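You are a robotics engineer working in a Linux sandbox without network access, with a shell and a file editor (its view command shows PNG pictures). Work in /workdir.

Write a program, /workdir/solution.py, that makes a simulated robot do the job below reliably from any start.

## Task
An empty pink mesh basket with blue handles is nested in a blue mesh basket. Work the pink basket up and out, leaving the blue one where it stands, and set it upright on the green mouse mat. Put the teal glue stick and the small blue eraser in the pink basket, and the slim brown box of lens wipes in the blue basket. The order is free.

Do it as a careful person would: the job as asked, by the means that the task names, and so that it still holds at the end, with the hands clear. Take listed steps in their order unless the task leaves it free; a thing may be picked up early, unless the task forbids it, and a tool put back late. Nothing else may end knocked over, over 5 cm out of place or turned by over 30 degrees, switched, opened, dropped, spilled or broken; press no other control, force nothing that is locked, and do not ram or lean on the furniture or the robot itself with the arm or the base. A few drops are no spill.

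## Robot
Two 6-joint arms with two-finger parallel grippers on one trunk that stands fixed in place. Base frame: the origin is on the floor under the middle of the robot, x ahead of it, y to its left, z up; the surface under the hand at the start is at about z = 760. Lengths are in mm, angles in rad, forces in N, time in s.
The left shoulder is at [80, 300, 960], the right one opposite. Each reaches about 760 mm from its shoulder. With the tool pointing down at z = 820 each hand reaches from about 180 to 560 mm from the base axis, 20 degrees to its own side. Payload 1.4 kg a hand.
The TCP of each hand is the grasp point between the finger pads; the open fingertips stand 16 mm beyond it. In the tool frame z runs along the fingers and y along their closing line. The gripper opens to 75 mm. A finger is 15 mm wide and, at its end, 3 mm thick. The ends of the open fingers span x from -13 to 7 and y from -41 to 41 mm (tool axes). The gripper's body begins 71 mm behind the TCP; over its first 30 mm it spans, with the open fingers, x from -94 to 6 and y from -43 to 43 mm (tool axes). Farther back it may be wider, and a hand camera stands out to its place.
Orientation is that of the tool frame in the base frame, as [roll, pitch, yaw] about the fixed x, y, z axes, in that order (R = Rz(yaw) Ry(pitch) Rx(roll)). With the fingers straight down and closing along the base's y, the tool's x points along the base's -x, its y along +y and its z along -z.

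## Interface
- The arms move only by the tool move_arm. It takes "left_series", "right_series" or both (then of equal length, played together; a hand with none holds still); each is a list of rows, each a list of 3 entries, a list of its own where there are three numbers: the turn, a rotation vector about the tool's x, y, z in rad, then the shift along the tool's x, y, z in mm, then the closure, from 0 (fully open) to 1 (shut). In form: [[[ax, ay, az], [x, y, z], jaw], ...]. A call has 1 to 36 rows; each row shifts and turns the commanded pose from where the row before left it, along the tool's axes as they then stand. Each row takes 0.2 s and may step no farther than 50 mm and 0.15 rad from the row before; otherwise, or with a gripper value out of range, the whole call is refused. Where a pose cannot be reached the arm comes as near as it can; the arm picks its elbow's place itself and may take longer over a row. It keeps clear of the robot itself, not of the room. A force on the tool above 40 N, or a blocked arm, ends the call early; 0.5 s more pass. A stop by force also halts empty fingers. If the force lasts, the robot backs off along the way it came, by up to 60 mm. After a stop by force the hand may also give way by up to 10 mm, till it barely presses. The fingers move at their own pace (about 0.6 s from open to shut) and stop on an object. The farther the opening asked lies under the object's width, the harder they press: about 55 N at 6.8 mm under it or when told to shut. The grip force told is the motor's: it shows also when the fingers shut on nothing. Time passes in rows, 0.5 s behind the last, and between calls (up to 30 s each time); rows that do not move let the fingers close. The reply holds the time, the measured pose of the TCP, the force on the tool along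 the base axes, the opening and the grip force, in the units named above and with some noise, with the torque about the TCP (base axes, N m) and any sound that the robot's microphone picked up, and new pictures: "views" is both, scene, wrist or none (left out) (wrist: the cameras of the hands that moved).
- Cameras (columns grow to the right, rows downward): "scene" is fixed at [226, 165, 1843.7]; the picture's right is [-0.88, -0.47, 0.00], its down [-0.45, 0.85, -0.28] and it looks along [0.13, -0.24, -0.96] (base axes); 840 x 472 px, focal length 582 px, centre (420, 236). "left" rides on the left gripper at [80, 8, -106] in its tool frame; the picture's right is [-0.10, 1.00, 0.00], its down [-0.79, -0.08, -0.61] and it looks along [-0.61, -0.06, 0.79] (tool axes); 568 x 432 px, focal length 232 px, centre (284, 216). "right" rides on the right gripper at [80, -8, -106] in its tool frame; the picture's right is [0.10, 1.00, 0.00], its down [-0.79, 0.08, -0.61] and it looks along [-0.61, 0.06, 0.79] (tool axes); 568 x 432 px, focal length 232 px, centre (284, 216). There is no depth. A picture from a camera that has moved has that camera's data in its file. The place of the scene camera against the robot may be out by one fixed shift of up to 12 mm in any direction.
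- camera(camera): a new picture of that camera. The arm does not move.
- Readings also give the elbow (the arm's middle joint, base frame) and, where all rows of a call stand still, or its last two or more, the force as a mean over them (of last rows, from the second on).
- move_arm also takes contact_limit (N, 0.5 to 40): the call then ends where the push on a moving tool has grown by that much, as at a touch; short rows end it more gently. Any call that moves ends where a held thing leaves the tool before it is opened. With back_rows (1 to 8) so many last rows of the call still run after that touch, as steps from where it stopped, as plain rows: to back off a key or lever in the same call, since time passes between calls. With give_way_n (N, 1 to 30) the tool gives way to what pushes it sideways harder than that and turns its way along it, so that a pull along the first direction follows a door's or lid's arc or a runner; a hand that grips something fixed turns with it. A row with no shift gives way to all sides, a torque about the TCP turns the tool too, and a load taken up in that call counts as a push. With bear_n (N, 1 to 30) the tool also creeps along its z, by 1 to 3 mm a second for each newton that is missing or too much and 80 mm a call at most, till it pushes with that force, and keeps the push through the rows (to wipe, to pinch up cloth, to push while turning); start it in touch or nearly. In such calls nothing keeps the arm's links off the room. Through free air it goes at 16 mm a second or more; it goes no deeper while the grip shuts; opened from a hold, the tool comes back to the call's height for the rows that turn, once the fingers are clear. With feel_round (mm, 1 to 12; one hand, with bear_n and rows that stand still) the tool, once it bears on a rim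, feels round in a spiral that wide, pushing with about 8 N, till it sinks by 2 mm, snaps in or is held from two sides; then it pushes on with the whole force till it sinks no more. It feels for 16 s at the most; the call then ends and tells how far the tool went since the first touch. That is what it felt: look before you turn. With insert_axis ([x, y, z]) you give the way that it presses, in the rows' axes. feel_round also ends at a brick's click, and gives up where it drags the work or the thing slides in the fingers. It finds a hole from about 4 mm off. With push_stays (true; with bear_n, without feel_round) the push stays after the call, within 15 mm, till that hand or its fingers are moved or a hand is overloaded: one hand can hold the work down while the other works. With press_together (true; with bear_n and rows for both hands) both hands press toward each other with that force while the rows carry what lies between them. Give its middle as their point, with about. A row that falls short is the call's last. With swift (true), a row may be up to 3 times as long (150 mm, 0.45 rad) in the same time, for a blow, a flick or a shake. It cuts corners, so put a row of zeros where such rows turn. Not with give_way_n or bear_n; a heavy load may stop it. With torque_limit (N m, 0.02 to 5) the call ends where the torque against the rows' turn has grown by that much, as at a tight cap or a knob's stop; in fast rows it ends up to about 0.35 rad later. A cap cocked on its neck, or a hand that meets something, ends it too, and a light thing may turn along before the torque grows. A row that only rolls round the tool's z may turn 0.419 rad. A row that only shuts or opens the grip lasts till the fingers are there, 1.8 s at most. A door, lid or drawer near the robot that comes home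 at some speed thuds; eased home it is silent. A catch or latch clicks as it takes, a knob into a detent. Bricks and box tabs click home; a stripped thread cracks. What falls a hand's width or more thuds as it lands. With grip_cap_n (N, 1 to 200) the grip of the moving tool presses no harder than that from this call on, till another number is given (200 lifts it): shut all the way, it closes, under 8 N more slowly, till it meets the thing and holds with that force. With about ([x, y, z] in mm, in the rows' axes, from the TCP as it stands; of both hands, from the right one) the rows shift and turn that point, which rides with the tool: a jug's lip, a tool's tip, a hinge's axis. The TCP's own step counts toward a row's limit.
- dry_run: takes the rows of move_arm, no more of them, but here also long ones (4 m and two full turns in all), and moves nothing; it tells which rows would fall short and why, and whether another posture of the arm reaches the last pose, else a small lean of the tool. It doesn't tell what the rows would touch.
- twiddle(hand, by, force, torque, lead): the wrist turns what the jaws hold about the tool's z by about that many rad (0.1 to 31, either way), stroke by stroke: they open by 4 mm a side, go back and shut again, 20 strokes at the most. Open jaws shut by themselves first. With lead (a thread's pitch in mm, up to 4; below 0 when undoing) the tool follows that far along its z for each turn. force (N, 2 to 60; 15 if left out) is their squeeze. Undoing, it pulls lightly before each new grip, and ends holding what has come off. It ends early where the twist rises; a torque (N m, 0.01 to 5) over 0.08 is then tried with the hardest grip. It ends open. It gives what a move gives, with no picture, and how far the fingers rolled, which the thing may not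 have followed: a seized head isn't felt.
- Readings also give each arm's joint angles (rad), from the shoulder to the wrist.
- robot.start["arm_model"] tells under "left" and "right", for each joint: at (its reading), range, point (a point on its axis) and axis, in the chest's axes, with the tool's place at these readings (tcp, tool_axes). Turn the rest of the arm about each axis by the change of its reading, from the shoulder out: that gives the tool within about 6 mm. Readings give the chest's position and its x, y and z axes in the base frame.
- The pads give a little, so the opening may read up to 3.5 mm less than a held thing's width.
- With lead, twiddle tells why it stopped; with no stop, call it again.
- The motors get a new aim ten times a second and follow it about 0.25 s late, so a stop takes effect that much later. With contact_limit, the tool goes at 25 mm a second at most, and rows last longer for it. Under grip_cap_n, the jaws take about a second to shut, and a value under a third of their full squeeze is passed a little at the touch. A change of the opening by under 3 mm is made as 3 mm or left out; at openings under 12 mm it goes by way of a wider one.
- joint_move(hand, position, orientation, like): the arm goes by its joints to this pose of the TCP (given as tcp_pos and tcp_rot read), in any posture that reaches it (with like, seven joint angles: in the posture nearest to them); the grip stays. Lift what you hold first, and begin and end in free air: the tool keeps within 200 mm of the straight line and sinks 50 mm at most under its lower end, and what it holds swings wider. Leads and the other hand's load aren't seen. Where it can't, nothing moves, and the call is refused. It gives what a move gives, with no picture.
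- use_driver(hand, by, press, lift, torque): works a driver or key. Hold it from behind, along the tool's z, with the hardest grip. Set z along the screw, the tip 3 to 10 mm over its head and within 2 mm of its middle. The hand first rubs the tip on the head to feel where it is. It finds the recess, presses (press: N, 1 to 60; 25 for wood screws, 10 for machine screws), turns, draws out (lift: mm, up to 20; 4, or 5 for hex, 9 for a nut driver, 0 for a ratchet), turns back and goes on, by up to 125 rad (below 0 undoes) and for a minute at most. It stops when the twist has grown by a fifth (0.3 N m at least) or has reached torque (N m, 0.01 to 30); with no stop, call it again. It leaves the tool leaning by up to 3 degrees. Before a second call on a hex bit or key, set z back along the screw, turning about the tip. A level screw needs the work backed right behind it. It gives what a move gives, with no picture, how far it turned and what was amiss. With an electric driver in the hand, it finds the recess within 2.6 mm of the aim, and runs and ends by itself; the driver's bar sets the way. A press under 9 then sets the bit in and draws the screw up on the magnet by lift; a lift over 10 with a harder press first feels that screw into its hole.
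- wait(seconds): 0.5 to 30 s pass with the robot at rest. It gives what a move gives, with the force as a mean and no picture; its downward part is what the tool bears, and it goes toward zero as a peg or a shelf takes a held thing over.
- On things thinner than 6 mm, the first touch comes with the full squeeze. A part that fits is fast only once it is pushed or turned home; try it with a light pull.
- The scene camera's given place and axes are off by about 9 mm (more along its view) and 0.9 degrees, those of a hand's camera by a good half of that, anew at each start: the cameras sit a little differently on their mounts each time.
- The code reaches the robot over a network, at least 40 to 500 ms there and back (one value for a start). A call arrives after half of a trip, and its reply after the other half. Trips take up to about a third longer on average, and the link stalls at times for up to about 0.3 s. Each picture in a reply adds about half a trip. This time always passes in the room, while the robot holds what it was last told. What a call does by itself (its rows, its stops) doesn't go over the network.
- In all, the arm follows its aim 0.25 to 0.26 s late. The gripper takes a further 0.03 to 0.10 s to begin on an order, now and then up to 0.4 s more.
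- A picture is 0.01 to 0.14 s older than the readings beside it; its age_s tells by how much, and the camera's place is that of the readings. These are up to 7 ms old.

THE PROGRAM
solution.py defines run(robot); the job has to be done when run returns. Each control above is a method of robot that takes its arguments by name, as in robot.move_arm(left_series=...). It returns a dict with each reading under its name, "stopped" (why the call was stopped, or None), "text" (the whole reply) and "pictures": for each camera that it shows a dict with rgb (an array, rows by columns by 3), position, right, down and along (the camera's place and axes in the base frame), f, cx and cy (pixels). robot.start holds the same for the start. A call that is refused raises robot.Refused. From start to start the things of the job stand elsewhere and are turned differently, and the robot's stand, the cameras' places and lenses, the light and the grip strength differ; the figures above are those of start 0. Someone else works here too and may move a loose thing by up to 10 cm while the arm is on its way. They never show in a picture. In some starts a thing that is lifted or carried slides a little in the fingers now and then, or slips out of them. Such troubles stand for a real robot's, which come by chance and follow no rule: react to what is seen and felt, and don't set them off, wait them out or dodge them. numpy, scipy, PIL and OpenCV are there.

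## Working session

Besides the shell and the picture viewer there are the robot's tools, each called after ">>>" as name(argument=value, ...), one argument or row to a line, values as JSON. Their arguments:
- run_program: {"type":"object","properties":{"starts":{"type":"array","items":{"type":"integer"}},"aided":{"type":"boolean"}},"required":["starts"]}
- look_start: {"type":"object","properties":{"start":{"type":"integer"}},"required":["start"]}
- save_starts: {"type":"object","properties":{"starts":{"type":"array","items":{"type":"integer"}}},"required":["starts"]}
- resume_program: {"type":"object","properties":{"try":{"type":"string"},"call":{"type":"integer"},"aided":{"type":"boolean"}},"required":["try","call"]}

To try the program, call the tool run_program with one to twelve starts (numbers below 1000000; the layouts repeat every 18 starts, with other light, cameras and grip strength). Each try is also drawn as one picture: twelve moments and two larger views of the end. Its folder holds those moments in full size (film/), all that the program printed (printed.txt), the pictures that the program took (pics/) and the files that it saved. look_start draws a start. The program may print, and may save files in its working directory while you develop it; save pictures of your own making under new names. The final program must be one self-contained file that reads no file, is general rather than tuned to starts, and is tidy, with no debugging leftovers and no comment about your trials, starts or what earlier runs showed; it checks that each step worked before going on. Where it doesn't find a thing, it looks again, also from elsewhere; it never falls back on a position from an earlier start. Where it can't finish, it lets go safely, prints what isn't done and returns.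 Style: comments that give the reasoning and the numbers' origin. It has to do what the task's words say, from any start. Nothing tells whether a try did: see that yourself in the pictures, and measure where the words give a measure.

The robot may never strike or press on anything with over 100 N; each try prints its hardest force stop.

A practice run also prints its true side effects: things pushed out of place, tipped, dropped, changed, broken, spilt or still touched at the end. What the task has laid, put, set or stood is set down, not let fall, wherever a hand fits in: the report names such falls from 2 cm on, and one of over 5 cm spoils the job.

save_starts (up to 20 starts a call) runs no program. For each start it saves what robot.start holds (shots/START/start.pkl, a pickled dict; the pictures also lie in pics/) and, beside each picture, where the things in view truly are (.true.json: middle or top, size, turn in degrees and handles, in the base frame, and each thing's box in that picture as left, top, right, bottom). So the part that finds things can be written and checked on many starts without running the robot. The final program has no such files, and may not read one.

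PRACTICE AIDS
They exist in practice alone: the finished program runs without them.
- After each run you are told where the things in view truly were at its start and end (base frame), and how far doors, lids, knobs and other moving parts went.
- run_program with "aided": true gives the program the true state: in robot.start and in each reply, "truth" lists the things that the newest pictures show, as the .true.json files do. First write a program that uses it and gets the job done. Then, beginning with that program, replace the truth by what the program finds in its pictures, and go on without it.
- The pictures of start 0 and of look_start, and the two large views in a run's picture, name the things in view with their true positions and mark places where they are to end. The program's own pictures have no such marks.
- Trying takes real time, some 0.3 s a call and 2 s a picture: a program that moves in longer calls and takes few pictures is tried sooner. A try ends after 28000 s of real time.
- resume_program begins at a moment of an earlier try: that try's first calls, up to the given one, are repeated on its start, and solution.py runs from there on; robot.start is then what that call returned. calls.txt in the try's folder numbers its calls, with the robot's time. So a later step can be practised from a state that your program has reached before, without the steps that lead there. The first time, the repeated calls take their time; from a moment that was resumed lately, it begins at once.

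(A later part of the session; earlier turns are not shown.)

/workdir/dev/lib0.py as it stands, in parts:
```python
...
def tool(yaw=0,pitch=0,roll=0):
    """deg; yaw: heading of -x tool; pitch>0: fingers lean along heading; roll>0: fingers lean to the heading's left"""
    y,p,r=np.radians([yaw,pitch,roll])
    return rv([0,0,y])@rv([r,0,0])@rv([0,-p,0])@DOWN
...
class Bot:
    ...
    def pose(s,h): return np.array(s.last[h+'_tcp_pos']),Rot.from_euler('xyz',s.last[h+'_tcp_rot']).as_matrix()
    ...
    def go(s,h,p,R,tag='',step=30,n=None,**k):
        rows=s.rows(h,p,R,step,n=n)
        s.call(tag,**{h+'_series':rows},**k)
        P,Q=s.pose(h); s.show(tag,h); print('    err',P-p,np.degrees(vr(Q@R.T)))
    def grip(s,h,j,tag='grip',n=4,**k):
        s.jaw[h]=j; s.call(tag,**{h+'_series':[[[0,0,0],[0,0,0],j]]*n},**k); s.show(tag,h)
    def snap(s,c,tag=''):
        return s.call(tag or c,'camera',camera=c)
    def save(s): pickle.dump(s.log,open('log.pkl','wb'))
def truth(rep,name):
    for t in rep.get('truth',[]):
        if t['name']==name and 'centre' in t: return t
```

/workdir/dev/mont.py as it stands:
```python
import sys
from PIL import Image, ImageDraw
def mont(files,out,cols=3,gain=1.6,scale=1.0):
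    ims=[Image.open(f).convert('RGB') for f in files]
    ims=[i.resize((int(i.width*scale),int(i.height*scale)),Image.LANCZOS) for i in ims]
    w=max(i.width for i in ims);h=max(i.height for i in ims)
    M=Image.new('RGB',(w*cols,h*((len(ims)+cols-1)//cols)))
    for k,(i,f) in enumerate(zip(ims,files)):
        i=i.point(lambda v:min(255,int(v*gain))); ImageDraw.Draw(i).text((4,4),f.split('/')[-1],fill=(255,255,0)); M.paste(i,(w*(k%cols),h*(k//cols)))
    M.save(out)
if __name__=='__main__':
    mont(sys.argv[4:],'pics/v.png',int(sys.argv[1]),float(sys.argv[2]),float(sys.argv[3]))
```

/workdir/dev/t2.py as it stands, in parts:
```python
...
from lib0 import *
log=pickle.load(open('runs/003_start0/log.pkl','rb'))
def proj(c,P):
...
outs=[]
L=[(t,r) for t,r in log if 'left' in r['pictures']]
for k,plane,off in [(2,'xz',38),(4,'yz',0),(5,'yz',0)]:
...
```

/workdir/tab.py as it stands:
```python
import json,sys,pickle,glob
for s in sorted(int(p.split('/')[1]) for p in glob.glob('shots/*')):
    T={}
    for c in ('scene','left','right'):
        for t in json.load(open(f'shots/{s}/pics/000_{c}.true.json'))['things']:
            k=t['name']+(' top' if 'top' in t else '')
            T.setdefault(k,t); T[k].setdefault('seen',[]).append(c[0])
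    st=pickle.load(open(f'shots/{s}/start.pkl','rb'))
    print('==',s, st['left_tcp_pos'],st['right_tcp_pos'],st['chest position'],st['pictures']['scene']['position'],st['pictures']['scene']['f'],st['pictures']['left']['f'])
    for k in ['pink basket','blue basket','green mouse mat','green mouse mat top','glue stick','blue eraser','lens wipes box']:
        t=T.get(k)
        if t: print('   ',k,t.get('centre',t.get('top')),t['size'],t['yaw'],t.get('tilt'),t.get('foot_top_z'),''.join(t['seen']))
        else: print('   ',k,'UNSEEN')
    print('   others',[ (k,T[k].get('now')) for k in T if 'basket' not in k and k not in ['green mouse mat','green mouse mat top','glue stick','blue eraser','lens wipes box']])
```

View /workdir/pics/v2.png

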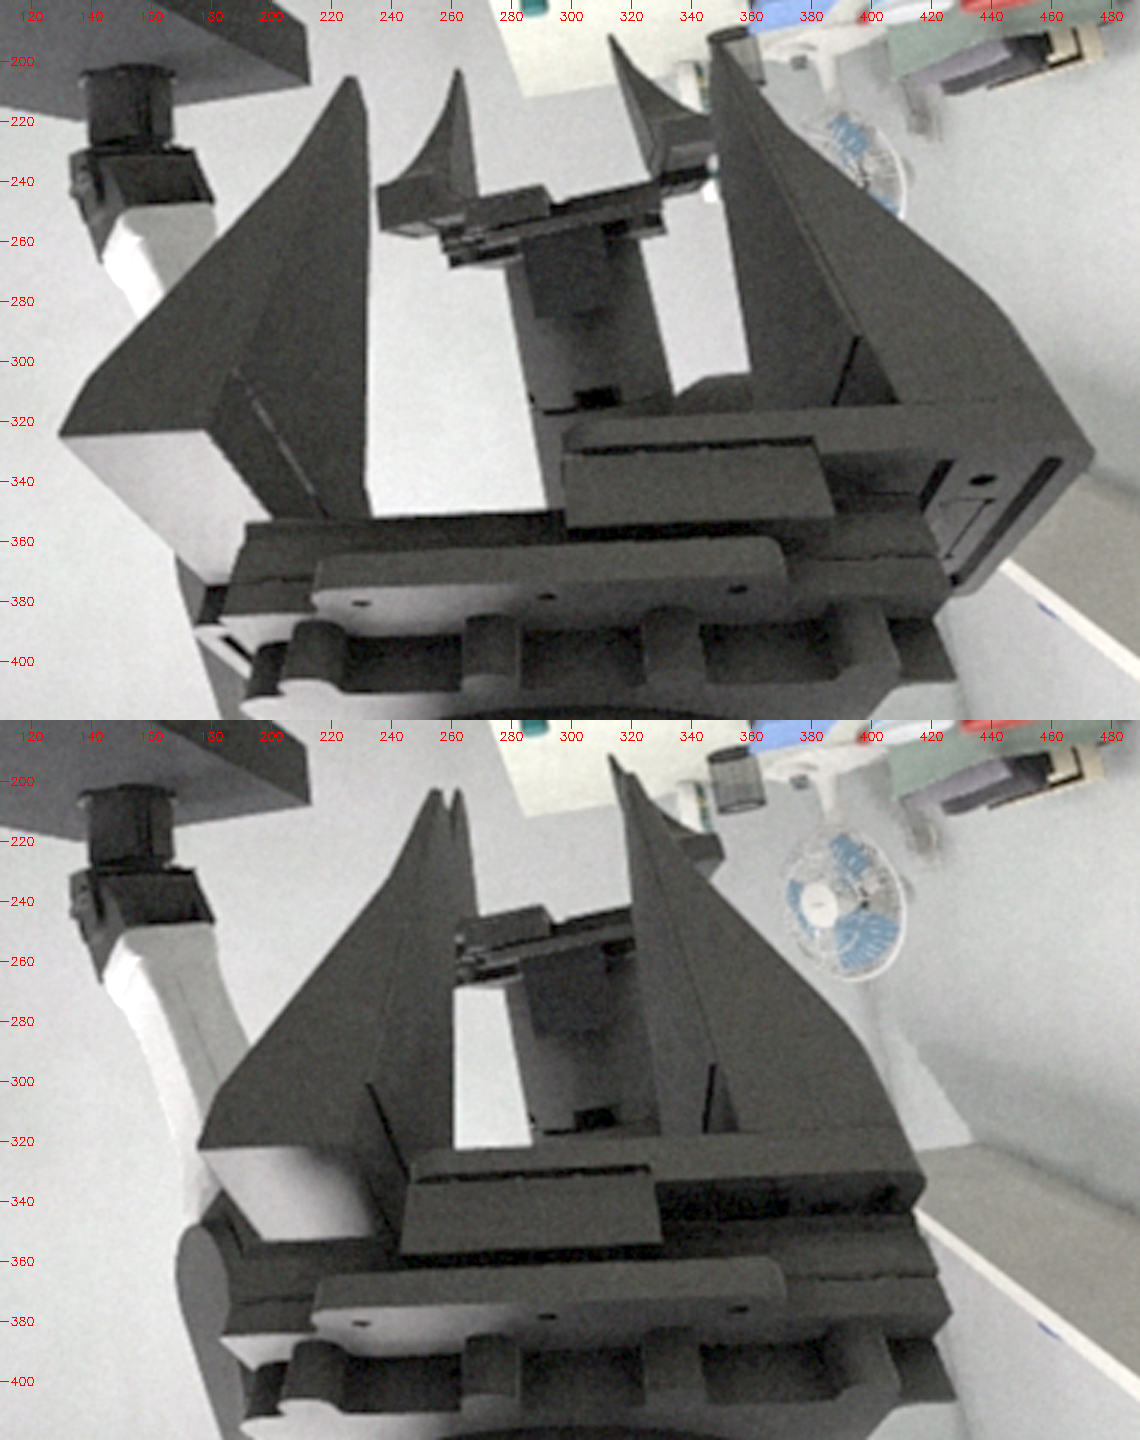

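View /workdir/pics/v.png

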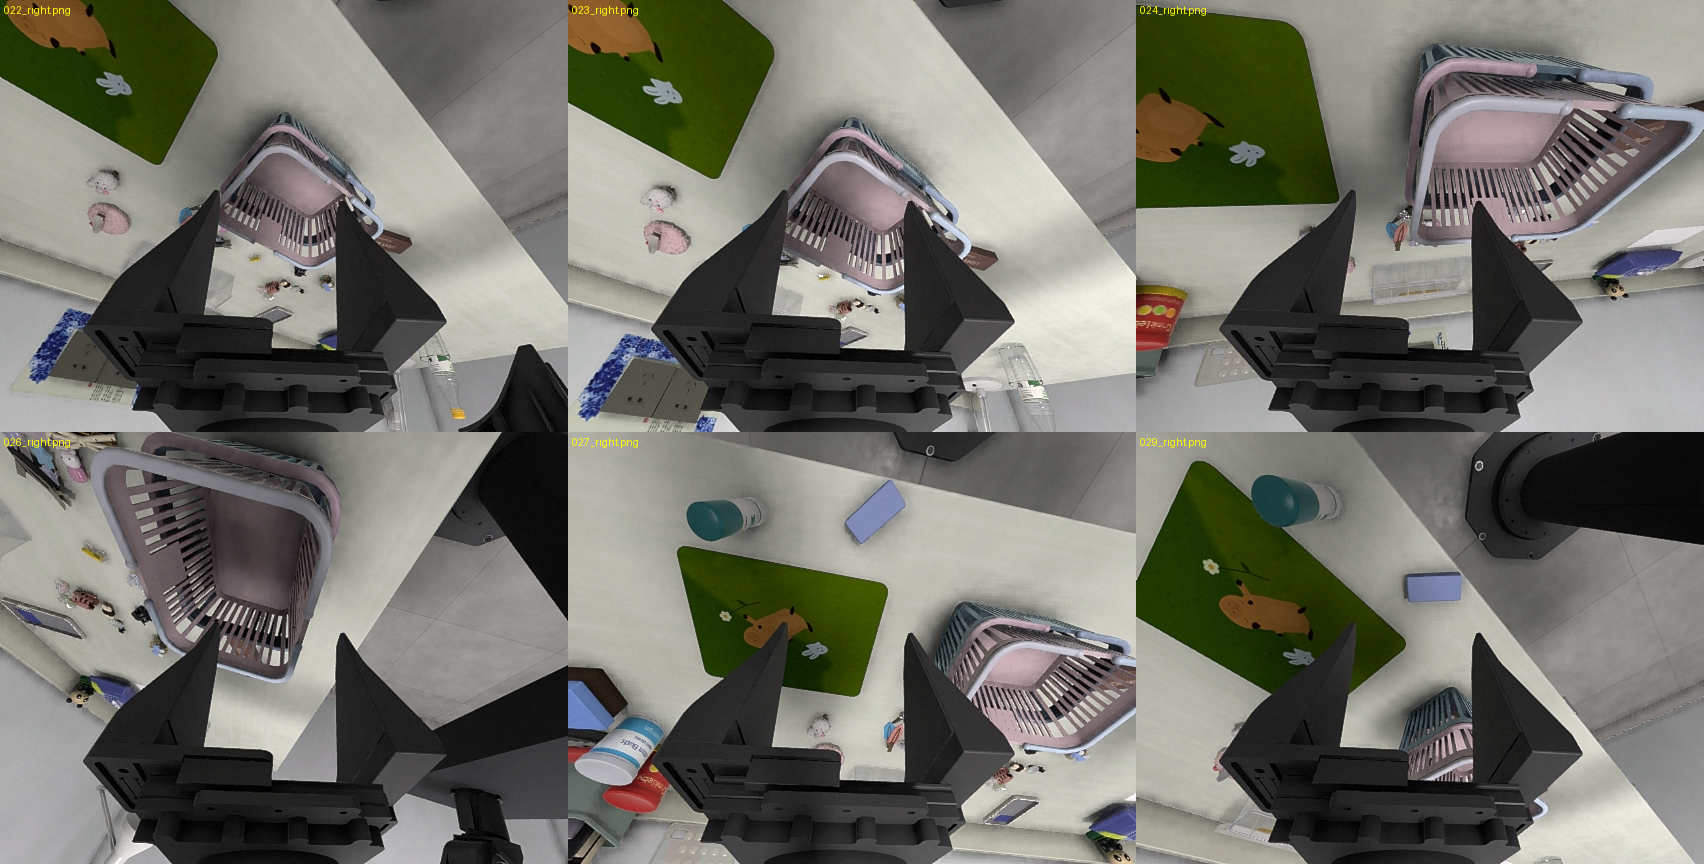

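```bash
cd /workdir && cat > dev/t3.py <<'E'
import numpy as np
np.set_printoptions(precision=1,suppress=True)
C=np.array([80,8,-106.]);B=np.array([[-0.0983,0.9951,0.0],[-0.787,-0.077,-0.612],[-0.609,-0.061,0.791]])
def ray(u): return B.T@np.array([(u[0]-284)/231.5,(u[1]-216)/231.5,1])
for n,a,b,s in [('Louter',(129.5,324.3),(175,321.7),1),('Lkink',(138,308),(182,304),1),('Ltip',(226.3,204.7),(254.7,202.7),1),('Router',(474,330),(418.5,333),-1),('Rkink',(442,282),(398,286),-1),('Lneck',(208,234),(240,230.5),1),('Rinner_edge',(395.5,291.5),(347.5,294.5),-1),('Linner_edge',(187,302.5),(232.5,300.5),1)]:
    d=np.array([0,18.5*s,0]); t=np.linalg.lstsq(np.c_[ray(a),-ray(b)],-d,rcond=None)[0]; print(n,C+t[0]*ray(a))
E
python3 dev/t3.py
cat > dev/e2.py <<'E'
def run(robot):
    b=Bot(robot)
    def tr(tag):
        r=b.snap('scene')
        print('   TRUTH',tag,[(n[:4],t['centre'],t['yaw'],t['tilt']) for n in('pink basket','blue basket') for t in [truth(r,n)] if t])
    try:
        c=np.array(truth(robot.start,'pink basket')['centre'])
        b.go('right',[400,-300,950],tool(0),'up')
        R=tool(0,20,14)
        g=np.array([c[0]-10,c[1]-76,872])
        b.jaw['right']=.45
        b.go('right',g-R[:,2]*70,R,'above',views='wrist')
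        b.go('right',g-R[:,2]*35,R,'above',views='wrist')
        b.go('right',g,R,'at',step=8,views='wrist')
        b.go('left',[c[0]-30,c[1]+230,900],tool(-60,10),'l',views='wrist')
        tr('before')
        b.grip('right',1,views='wrist',grip_cap_n=25,n=7); tr('gripped')
        for k in range(6):
            p,Q=b.pose('right'); b.go('right',p+[0,0,12],Q,'lift',step=4,views='wrist'); b.snap('left'); tr('lift')
    finally: b.save()
E
cat dev/lib0.py dev/e2.py > solution.py
```

```text
Louter [ -3.  -61.3 -60. ]
Lkink [ -1.2 -59.9 -54.3]
Ltip [ -1.4 -37.5  16.4]
Router [ -5.4  64.9 -67.2]
Rkink [ -9.1  67.  -45. ]
Lneck [ -3.7 -43.7  -8.4]
Rinner_edge [ -2.4  43.5 -52.7]
Linner_edge [  0.4 -38.8 -54.1]
```

>>> run_program(
  starts=[0],
  aided=true,
)

```text
start 0: the program ran to its end; ended at 23 s after 26 calls; force stops 0; side effects: basket pink is still touched; basket pink handle b is still touched; picture: runs/004_start0/film.png
truly, at the start (base frame, mm): pink basket middle [490.0, 0.0, 839.0], turned -90.0 degrees; green mouse mat top [509.0, -287.0, 762.0], turned -88.0 degrees; glue stick middle [392.0, -314.0, 808.0], turned 148.0 degrees; pink basket top [490.0, 0.0, 803.0], turned -90.0 degrees; blue eraser middle [371.0, -192.0, 768.0], turned 50.0 degrees; lens wipes box middle [505.0, 225.0, 768.0], turned -71.0 degrees; blue basket top [490.0, 0.0, 763.0], turned -90.0 degrees; green mouse mat middle [540.0, -280.0, 761.0], turned -90.0 degrees; pink basket right handle middle [490.0, -61.0, 881.0], turned to -0.0 degrees (shut 0.0, open 100.0); pink basket left handle middle [490.0, 61.0, 881.0], turned to -0.0 degrees (shut 0.0, open 100.0); blue basket right handle middle [490.0, -61.0, 842.0], turned to -0.0 degrees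 (shut 0.0, open 100.0); blue basket left handle middle [490.0, 61.0, 842.0], turned to -0.0 degrees (shut 0.0, open 100.0); blue butterfly claw hair clip jaw middle [685.0, 272.0, 781.0], turned to -0.0 degrees (shut 0.0, open 52.0); blue butterfly claw hair clip middle [685.0, 272.0, 767.0], turned -115.0 degrees; blue basket middle [490.0, 0.0, 799.0], turned -90.0 degrees; black claw hair clip jaw middle [698.0, 194.0, 774.0], turned to -0.0 degrees (shut 0.0, open 52.0)
truly, at the end (base frame, mm): pink basket middle [485.0, -12.0, 889.0], turned -89.0 degrees; green mouse mat top [509.0, -287.0, 762.0], turned -88.0 degrees; glue stick middle [392.0, -314.0, 808.0], turned 148.0 degrees; pink basket top [484.0, -14.0, 853.0], turned -89.0 degrees; blue eraser middle [371.0, -192.0, 768.0], turned 50.0 degrees; lens wipes box middle [505.0, 225.0, 768.0], turned -71.0 degrees; blue basket top [488.0, -8.0, 763.0], turned -89.0 degrees; pink basket right handle middle [487.0, -70.0, 936.0], turned to 0.0 degrees (shut 0.0, open 100.0); blue basket right handle middle [489.0, -69.0, 842.0], turned to -0.0 degrees (shut 0.0, open 100.0); pink basket left handle middle [485.0, 51.0, 927.0], turned to -0.0 degrees (shut 0.0, open 100.0); blue basket middle [488.0, -8.0, 799.0], turned -89.0 degrees; blue basket left handle middle [487.0, 53.0, 842.0], turned to -0.0 degrees (shut 0.0, open 100.0); cream spotted bow hair clip middle [663.0, -42.0, 772.0], turned -2.0 degrees; silver bow hair clip middle [671.0, -67.0, 767.0], turned -33.0 degrees; green mouse mat middle [540.0, -280.0, 761.0], turned -90.0 degrees; blue butterfly claw hair clip jaw middle [685.0, 272.0, 781.0], turned to -0.0 degrees (shut 0.0, open 52.0)
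truly, parts that move: pink basket right handle turns from 0 (shut) to 100 (open) degrees: -0 at the start, -0 to -0 on the way, 0 at the end; pink basket left handle turns from 0 (shut) to 100 (open) degrees: -0 at the start, -0 to -0 on the way, -0 at the end; blue basket right handle turns from 0 (shut) to 100 (open) degrees: -0 at the start, -0 to -0 on the way, -0 at the end; blue basket left handle turns from 0 (shut) to 100 (open) degrees: -0 at the start, -0 to -0 on the way, -0 at the end; blue butterfly claw hair clip jaw turns from 0 (shut) to 52 (open) degrees: -0 at the start, -0 to -0 on the way, -0 at the end; black claw hair clip jaw turns from 0 (shut) to 52 (open) degrees: -0 at the start, -0 to -0 on the way, -0 at the end
 -2.7] M [-0.02, -0.08, 0.02] op 75.0 0.0 stop None
    err [-1.6  0.4 -4.6] [ 0.21  0.8  -0.15]
above right t 3.4 p [455.1, -96.0, 943.1] F [-1.2, -1.1, 0.1] M [0.02, 0.06, 0.08] op 41.0 0.1 stop None
    err [-0.96 -4.09  7.28] [-0.32 -0.7   0.32]
above right t 4.5 p [471.0, -82.5, 908.6] F [-1.1, -1.5, 2.1] M [-0.05, 0.08, 0.03] op 41.0 0.0 stop None
    err [2.97 1.46 4.69] [ 0.4  -1.06 -0.09]
at right t 6.2 p [477.6, -76.5, 867.0] F [-3.4, -1.9, 0.2] M [-0.01, 0.05, 0.02] op 41.0 0.0 stop None
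    err [-2.4 -0.5 -5. ] [-0.36  0.68  0.1 ]
l left t 8.7 p [459.2, 233.0, 902.4] F [-5.5, 1.3, -1.1] M [0.05, 0.0, 0.03] op 75.0 0.0 stop None
    err [-0.8  3.   2.4] [ 0.12 -0.36  0.79]
   TRUTH before [('pink', [490.0, 0.0, 839.0], -90.0, 0), ('blue', [490.0, 0.0, 799.0], -90.0, 0)]
grip right t 13.0 p [482.3, -71.8, 871.5] F [-1.9, -2.3, 0.9] M [0.14, -0.04, 0.08] op 2.4 28.3 stop None
   TRUTH gripped [('pink', [492.0, -6.0, 840.0], -89.0, 2), ('blue', [492.0, -5.0, 799.0], -89.0, 0)]
lift right t 14.5 p [478.0, -74.5, 874.0] F [-4.7, -3.0, -0.7] M [0.07, -0.03, 0.04] op 2.4 27.7 stop None
    err [-4.3 -2.7 -9.5] [-0.88  1.17 -0.22]
   TRUTH lift [('pink', [488.0, -10.0, 840.0], -89.0, 3), ('blue', [488.0, -8.0, 799.0], -89.0, 0)]
lift right t 16.2 p [477.0, -76.0, 881.6] F [-2.2, -0.9, -2.2] M [0.02, -0.02, 0.04] op 2.4 27.6 stop None
    err [-1.  -1.5 -4.4] [-0.49  0.68 -0.06]
   TRUTH lift [('pink', [487.0, -11.0, 847.0], -89.0, 4), ('blue', [488.0, -8.0, 799.0], -89.0, 0)]
lift right t 17.8 p [476.7, -76.3, 890.2] F [-1.6, -0.4, -2.5] M [0.0, -0.01, 0.02] op 2.4 28.0 stop None
    err [-0.3 -0.3 -3.4] [-0.13  0.41  0.01]
   TRUTH lift [('pink', [486.0, -12.0, 855.0], -89.0, 4), ('blue', [488.0, -8.0, 799.0], -89.0, 0)]
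lift right t 19.5 p [475.9, -76.0, 900.4] F [-3.2, -1.1, -3.3] M [0.01, -0.03, 0.04] op 2.4 27.7 stop None
    err [-0.8  0.3 -1.8] [-0.2   0.19  0.05]
   TRUTH lift [('pink', [485.0, -12.0, 865.0], -89.0, 4), ('blue', [488.0, -8.0, 799.0], -89.0, 0)]
lift right t 21.2 p [475.8, -76.4, 912.3] F [0.9, -0.5, -2.0] M [0.02, -0.04, 0.04] op 2.4 28.0 stop None
    err [-0.1 -0.4 -0.1] [0. 0. 0.]
   TRUTH lift [('pink', [485.0, -12.0, 877.0], -89.0, 4), ('blue', [488.0, -8.0, 799.0], -89.0, 0)]
lift right t 22.8 p [475.7, -76.4, 924.9] F [0.2, -0.6, -2.9] M [0.03, -0.03, 0.02] op 2.4 27.5 stop None
    err [-0.1  0.   0.6] [ 0.1  -0.12 -0.02]
   TRUTH lift [('pink', [485.0, -12.0, 889.0], -89.0, 4), ('blue', [488.0, -8.0, 799.0], -89.0, 0)]
```

```bash
cd /workdir && P=runs/004_start0/pics; ls $P/*.png | xargs -n1 basename | tr '\n' ' '; R=($(ls $P/*_right.png)); L=($(ls $P/*_left.png)); python3 dev/mont.py 3 1.7 1 ${R[1]} ${R[2]} ${R[3]} ${R[4]} ${R[-1]} ${L[-1]}
```

```text
000_left.png 000_right.png 000_scene.png 002_right.png 003_right.png 004_right.png 006_left.png 007_scene.png 008_right.png 009_scene.png 010_right.png 011_left.png 012_scene.png 013_right.png 014_left.png 015_scene.png 016_right.png 017_left.png 018_scene.png 019_right.png 020_left.png 021_scene.png 022_right.png 023_left.png 024_scene.png 025_right.png 026_left.png 027_scene.png 
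```

View /workdir/pics/v.png

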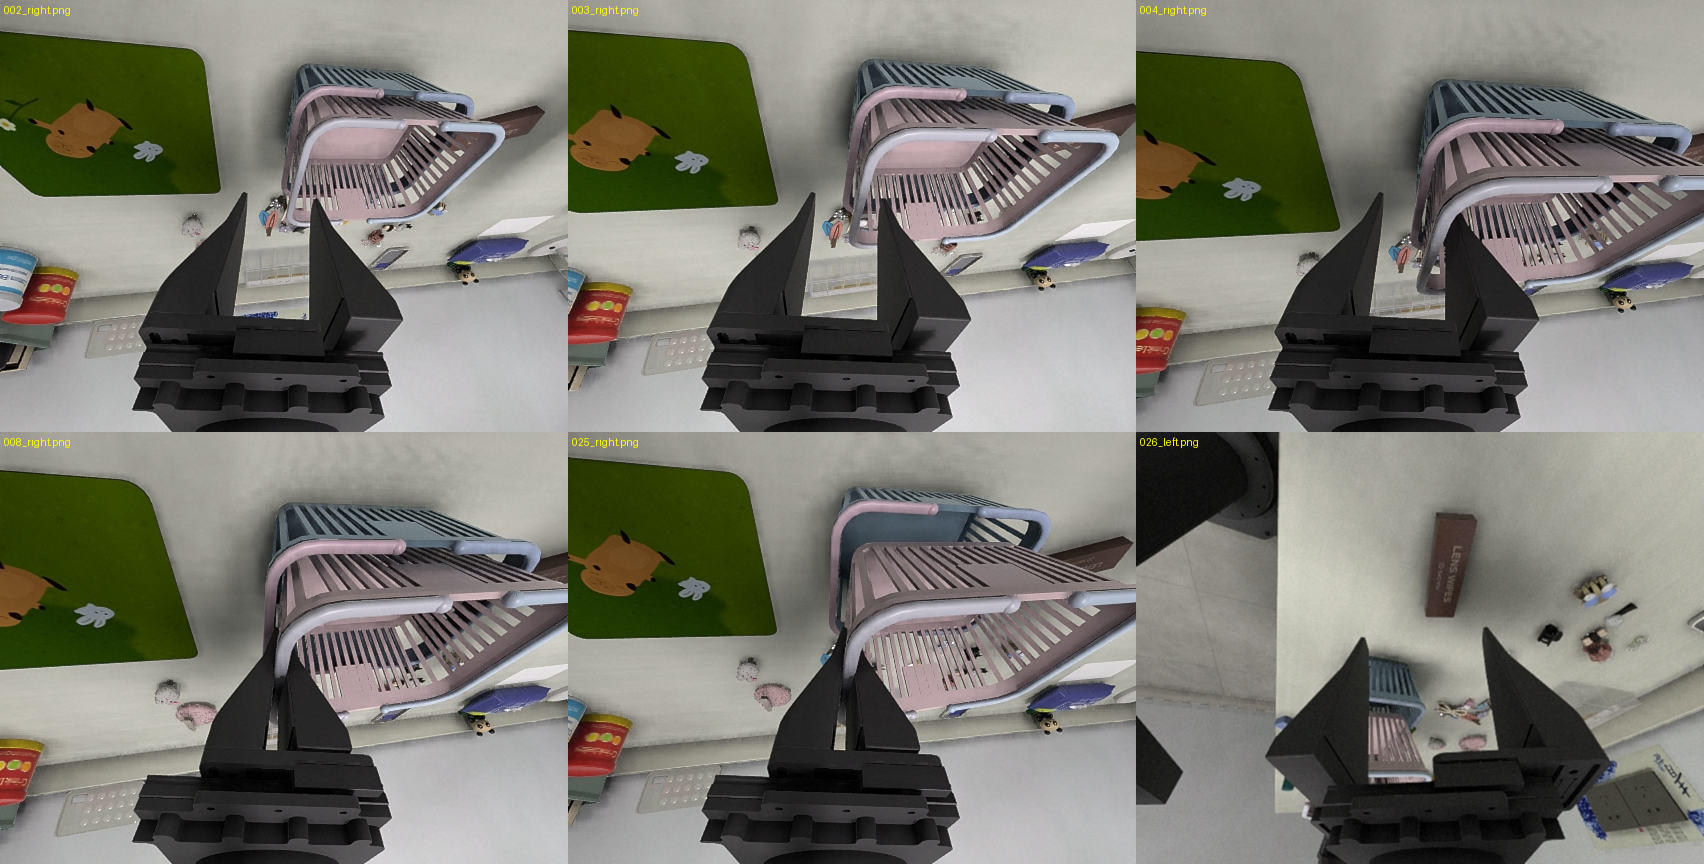

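>>> save_starts(
  starts=[18,19,20,21,22,23,24,25,26,27,28,29,30,31,32,33,34,35],
)

```text
shots/18: start.pkl, pics/000_scene.true.json, pics/000_right.true.json, pics/000_left.true.json
shots/19: start.pkl, pics/000_scene.true.json, pics/000_right.true.json, pics/000_left.true.json
shots/20: start.pkl, pics/000_scene.true.json, pics/000_right.true.json, pics/000_left.true.json
shots/21: start.pkl, pics/000_scene.true.json, pics/000_right.true.json, pics/000_left.true.json
shots/22: start.pkl, pics/000_scene.true.json, pics/000_right.true.json, pics/000_left.true.json
shots/23: start.pkl, pics/000_scene.true.json, pics/000_right.true.json, pics/000_left.true.json
shots/24: start.pkl, pics/000_scene.true.json, pics/000_right.true.json, pics/000_left.true.json
shots/25: start.pkl, pics/000_scene.true.json, pics/000_right.true.json, pics/000_left.true.json
shots/26: start.pkl, pics/000_scene.true.json, pics/000_right.true.json, pics/000_left.true.json
shots/27: start.pkl, pics/000_scene.true.json, pics/000_right.true.json, pics/000_left.true.json
shots/28: start.pkl, pics/000_scene.true.json, pics/000_right.true.json, pics/000_left.true.json
shots/29: start.pkl, pics/000_scene.true.json, pics/000_right.true.json, pics/000_left.true.json
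shots/30: start.pkl, pics/000_scene.true.json, pics/000_right.true.json, pics/000_left.true.json
shots/31: start.pkl, pics/000_scene.true.json, pics/000_right.true.json, pics/000_left.true.json
shots/32: start.pkl, pics/000_scene.true.json, pics/000_right.true.json, pics/000_left.true.json
shots/33: start.pkl, pics/000_scene.true.json, pics/000_right.true.json, pics/000_left.true.json
shots/34: start.pkl, pics/000_scene.true.json, pics/000_right.true.json, pics/000_left.true.json
shots/35: start.pkl, pics/000_scene.true.json, pics/000_right.true.json, pics/000_left.true.json
```

```bash
cd /workdir
python3 tab.py | awk '/^==/{printf "\n%s cam %s %s %s f %s", $2,$(NF-4),$(NF-3),$(NF-2),$(NF-1)} /glue|eraser|wipes|pink basket \[/{printf " | %s %s", $(3+($1=="lens")),$(4+($1=="lens"))}' | tail -19; python3 -c "import matplotlib; print(matplotlib.__version__)"; python3 -c "import sklearn"
```

```text
17 cam 33.4 -95.6 1800.9] f 648.4 | [490.0, 0.0, | [418.0, -207.0, | [411.0, -287.0, | [443.0, 255.0,
18 cam 284.5 28.1 1869.8] f 648.4 | [490.0, 0.0, | [392.0, -314.0, | [371.0, -192.0, | [505.0, 225.0,
19 cam 208. 329.5 2172.9] f 648.4 | [540.0, 100.0, | [456.0, -104.0, | [434.0, -303.0, | [499.0, 366.0,
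20 cam 40.9 362.9 2154.6] f 648.4 | [440.0, 100.0, | [318.0, 12.0, | [342.0, -81.0, | [392.0, 379.0,
21 cam 211.3 372. 1820.3] f 531.6 | [490.0, 100.0, | [386.0, -27.0, | [407.0, -192.0, | [463.0, 418.0,
22 cam 229. 211. 1832.3] f 648.4 | [490.0, 0.0, | [399.0, -200.0, | [364.0, -362.0, | [519.0, 207.0,
23 cam 193.9 -274.2 1791.5] f 648.4 | [440.0, 100.0, | [436.0, -34.0, | [328.0, -127.0, | [478.0, 297.0,
24 cam 148.6 26.3 1812.1] f 648.4 | [490.0, 50.0, | [374.0, -166.0, | [398.0, -354.0, | [365.0, 132.0,
25 cam 158.8 428.1 2124.5] f 648.4 | [440.0, 0.0, | [348.0, -149.0, | [309.0, -290.0, | [477.0, 171.0,
26 cam 206.2 186. 1892.5] f 557.6 | [440.0, 100.0, | [326.0, -59.0, | [309.0, -174.0, | [372.0, 415.0,
27 cam 88.9 -90.6 1827.2] f 648.4 | [440.0, 50.0, | [431.0, -74.0, | [331.0, -105.0, | [442.0, 209.0,
28 cam 231.9 -138.6 1833.8] f 648.4 | [490.0, 100.0, | [352.0, 18.0, | [382.0, -272.0, | [382.0, 326.0,
29 cam 198.2 -120.9 1837.9] f 619.1 | [490.0, 50.0, | [384.0, -191.0, | [379.0, -253.0, | [513.0, 203.0,
30 cam 153.8 -51.8 1837.5] f 648.4 | [490.0, 50.0, | [428.0, -66.0, | [371.0, -177.0, | [414.0, 247.0,
31 cam 482.8 -123.6 1855.9] f 643.2 | [490.0, 50.0, | [363.0, -61.0, | [389.0, -194.0, | [515.0, 296.0,
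32 cam -115.7 1833. ] f 648.4 | [440.0, 50.0, | [364.0, -174.0, | [304.0, -135.0, | [401.0, 335.0,
33 cam 154.7 -19.5 1821.5] f 648.4 | [540.0, 50.0, | [448.0, -46.0, | [432.0, -243.0, | [472.0, 235.0,
34 cam 265.4 9.1 1828.4] f 648.4 | [490.0, 100.0, | [355.0, 59.0, | [399.0, -123.0, | [462.0, 254.0,
35 cam 202.6 -66.3 1851.7] f 648.4 | [490.0, 0.0, | [418.0, -207.0, | [411.0, -287.0, | [443.0, 255.0,Traceback (most recent call last):
  File "<string>", line 1, in <module>
    import matplotlib; print(matplotlib.__version__)
    ^^^^^^^^^^^^^^^^^
ModuleNotFoundError: No module named 'matplotlib'
Traceback (most recent call last):
  File "<string>", line 1, in <module>
    import sklearn
ModuleNotFoundError: No module named 'sklearn'
```

```bash
cd /workdir && cat > dev/data.py <<'E'
import sys; sys.path.insert(0,'dev')
import numpy as np,pickle,json,cv2,glob
np.set_printoptions(precision=2,suppress=True,linewidth=170)
def proj(c,P):
    d=np.asarray(P,float)-c['position']; z=d@c['along']
    return np.stack([c['cx']+c['f']*(d@c['right'])/z,c['cy']+c['f']*(d@c['down'])/z],-1)
def load(s):
    st=pickle.load(open(f'shots/{s}/start.pkl','rb')); T={}
    for c in ('scene','left','right'):
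        for t in json.load(open(f'shots/{s}/pics/000_{c}.true.json'))['things']:
            if 'centre' in t: T.setdefault(t['name'],t)
    return st,T
STARTS=sorted(int(p.split('/')[1]) for p in glob.glob('shots/*'))
E
cat > dev/t4.py <<'E'
from data import *
tiles=[]
for s in STARTS:
    st,T=load(s); c=st['pictures']['scene']
    y,x=np.meshgrid(np.arange(520,-520,-3.7),np.arange(820,220,-3.7))
    uv=proj(c,np.stack([x,y,0*x+770],-1)).astype(np.float32)
    im=cv2.remap(cv2.GaussianBlur(c['rgb'],(0,0),.7),uv[...,0],uv[...,1],cv2.INTER_LINEAR).astype(float)
    px=im[(x>380)&(x<750)]; px=px[px.sum(1)>0]; w=np.median(px[px.sum(1)>np.percentile(px.sum(1),40)],axis=0)
    t=np.clip(im/w*170,0,255).astype(np.uint8); cv2.putText(t,f'{s} {w.astype(int)}',(2,12),0,.4,(255,0,0)); tiles.append(t)
M=np.vstack([np.hstack(tiles[i:i+6]) for i in range(0,36,6)])
cv2.imwrite('pics/v.png',M[...,::-1])
E
python3 dev/t4.py
```

```text
(no output)
```

View /workdir/pics/v.png

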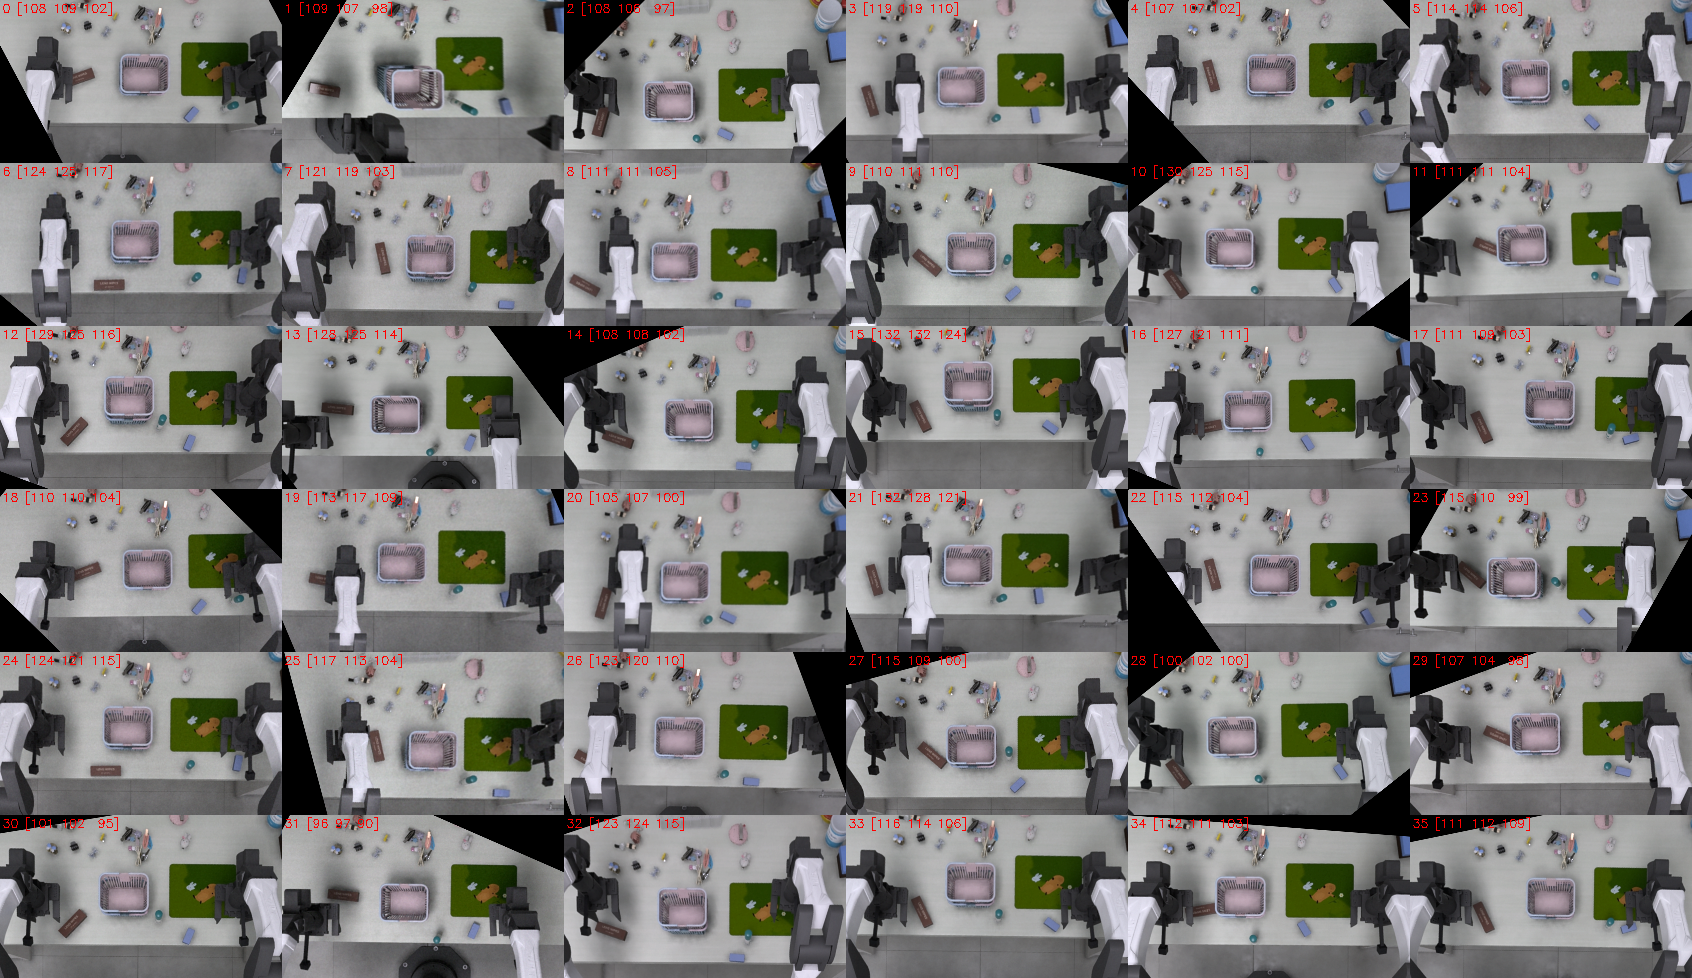

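```bash
cd /workdir && cat > dev/t5.py <<'E'
from data import *
def white(c):
    y,x=np.meshgrid(np.arange(450,-450,-6.),np.arange(750,300,-6.))
    P=np.stack([x,y,0*x+760],-1).reshape(-1,3)
    uv=proj(c,P); h,w=c['rgb'].shape[:2]
    ok=((P-c['position'])@c['along']>20)&(uv[:,0]>=0)&(uv[:,0]<w-1)&(uv[:,1]>=0)&(uv[:,1]<h-1)
    m=np.zeros((h,w),np.uint8); cv2.fillConvexPoly(m,cv2.convexHull(uv[ok].astype(np.int32)),1)
    px=cv2.blur(c['rgb'].astype(np.float32),(5,5))[m>0]
    g=px[:,1]; px=px[(g>.6*np.percentile(g,85))&(px.min(1)>.65*px.max(1))]
    return np.median(px,axis=0)
tiles=[]
for s in STARTS:
    st,T=load(s)
    for n in ('left','right'):
        c=st['pictures'][n]; w=white(c)
        im=c['rgb']/w
        t=np.clip(im*170,0,255).astype(np.uint8); t=cv2.resize(t[:340],None,fx=.42,fy=.42,interpolation=cv2.INTER_AREA); cv2.putText(t,f'{s} {w.astype(int)}',(2,12),0,.4,(255,0,0)); tiles.append(t)
M=np.vstack([np.hstack(tiles[i:i+8]) for i in range(0,72,8)])
cv2.imwrite('pics/v.png',M[...,::-1])
E
python3 dev/t5.py
```

```text
(no output)
```

View /workdir/pics/v.png

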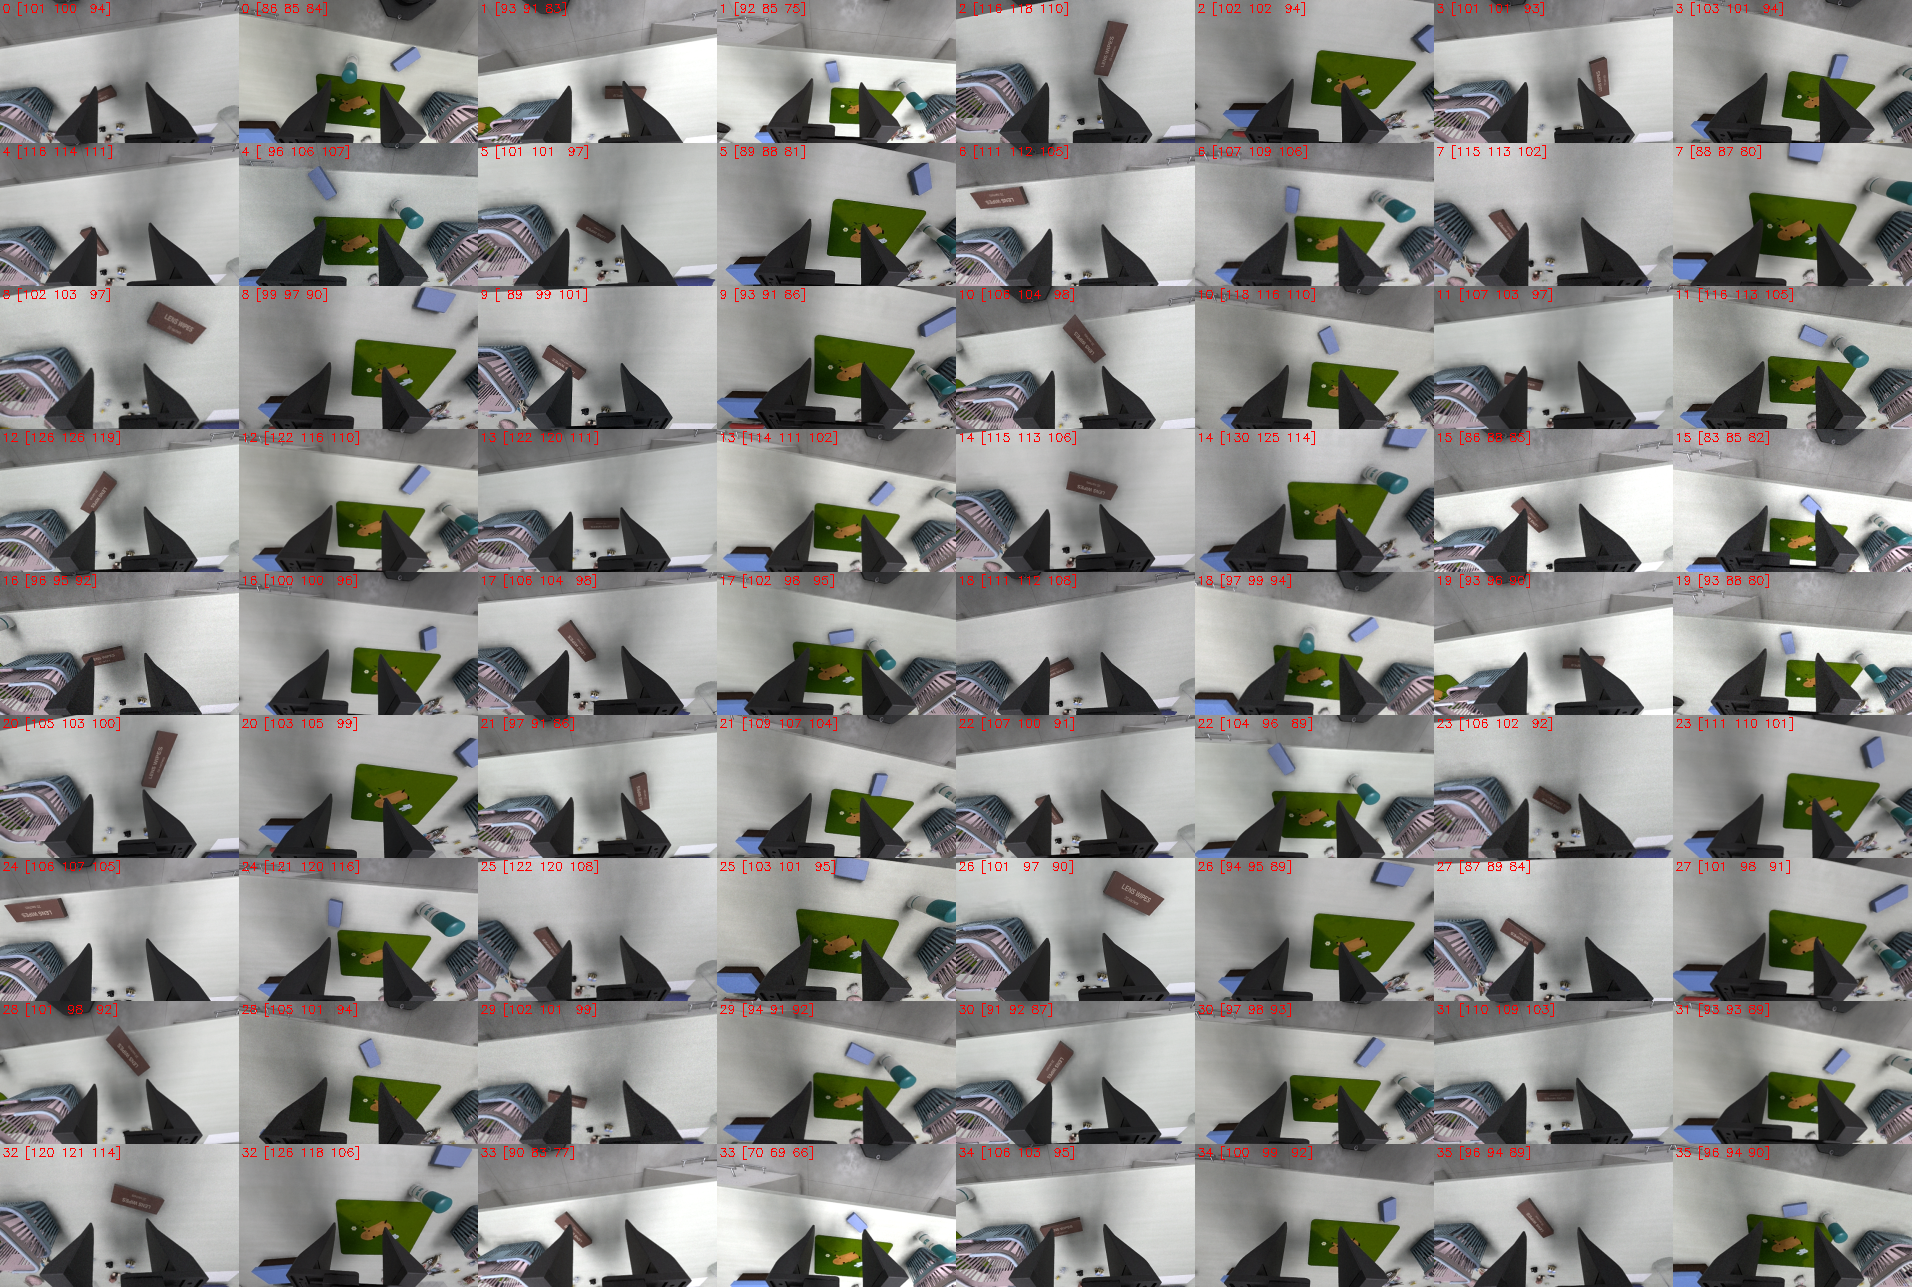

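```bash
cd /workdir && cat >> dev/data.py <<'E'
def white(c):
    y,x=np.meshgrid(np.arange(450,-450,-6.),np.arange(750,330,-6.))
    P=np.stack([x,y,0*x+760],-1).reshape(-1,3)
    uv=proj(c,P); h,w=c['rgb'].shape[:2]
    ok=((P-c['position'])@c['along']>20)&(uv[:,0]>=0)&(uv[:,0]<w-1)&(uv[:,1]>=0)&(uv[:,1]<h-1)
    u=uv[ok].astype(int)
    px=cv2.blur(c['rgb'].astype(np.float32),(5,5))[u[:,1],u[:,0]]
    px=px[px.min(1)>.65*px.max(1)]; px=px[px[:,1]>.8*np.percentile(px[:,1],90)]
    return np.median(px,axis=0)
def chroma(c,sig=.8):
    im=cv2.GaussianBlur(c['rgb'].astype(np.float32),(0,0),sig)/white(c).astype(np.float32)
    l=np.log(im+.04); return l[...,0]-l[...,1],l[...,2]-l[...,1],im.mean(2),im
E
cat > dev/t6.py <<'E'
from data import *
log=pickle.load(open('runs/003_start0/log.pkl','rb')); L=[r['pictures']['right'] for t,r in log if 'right' in r['pictures']]
log=pickle.load(open('runs/004_start0/log.pkl','rb')); L2=[r['pictures']['right'] for t,r in log if 'right' in r['pictures']]
rows=[]
for c in [L[5],L[7],L2[-1],load(26)[0]['pictures']['left']]:
    a,b,l,im=chroma(c); print(white(c))
    g=lambda v:np.repeat(np.clip(128+v*600,0,255).astype(np.uint8)[...,None],3,2)
    rows.append(np.hstack([np.clip(im*170,0,255).astype(np.uint8),g(a),g(b)])[:320])
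cv2.imwrite('pics/v.png',np.vstack(rows)[...,::-1])
E
python3 dev/t6.py
```

```text
[101.28  98.44  96.08]
[111.08 108.4  104.52]
[98.92 96.92 94.6 ]
[105.44 101.52  93.6 ]
```

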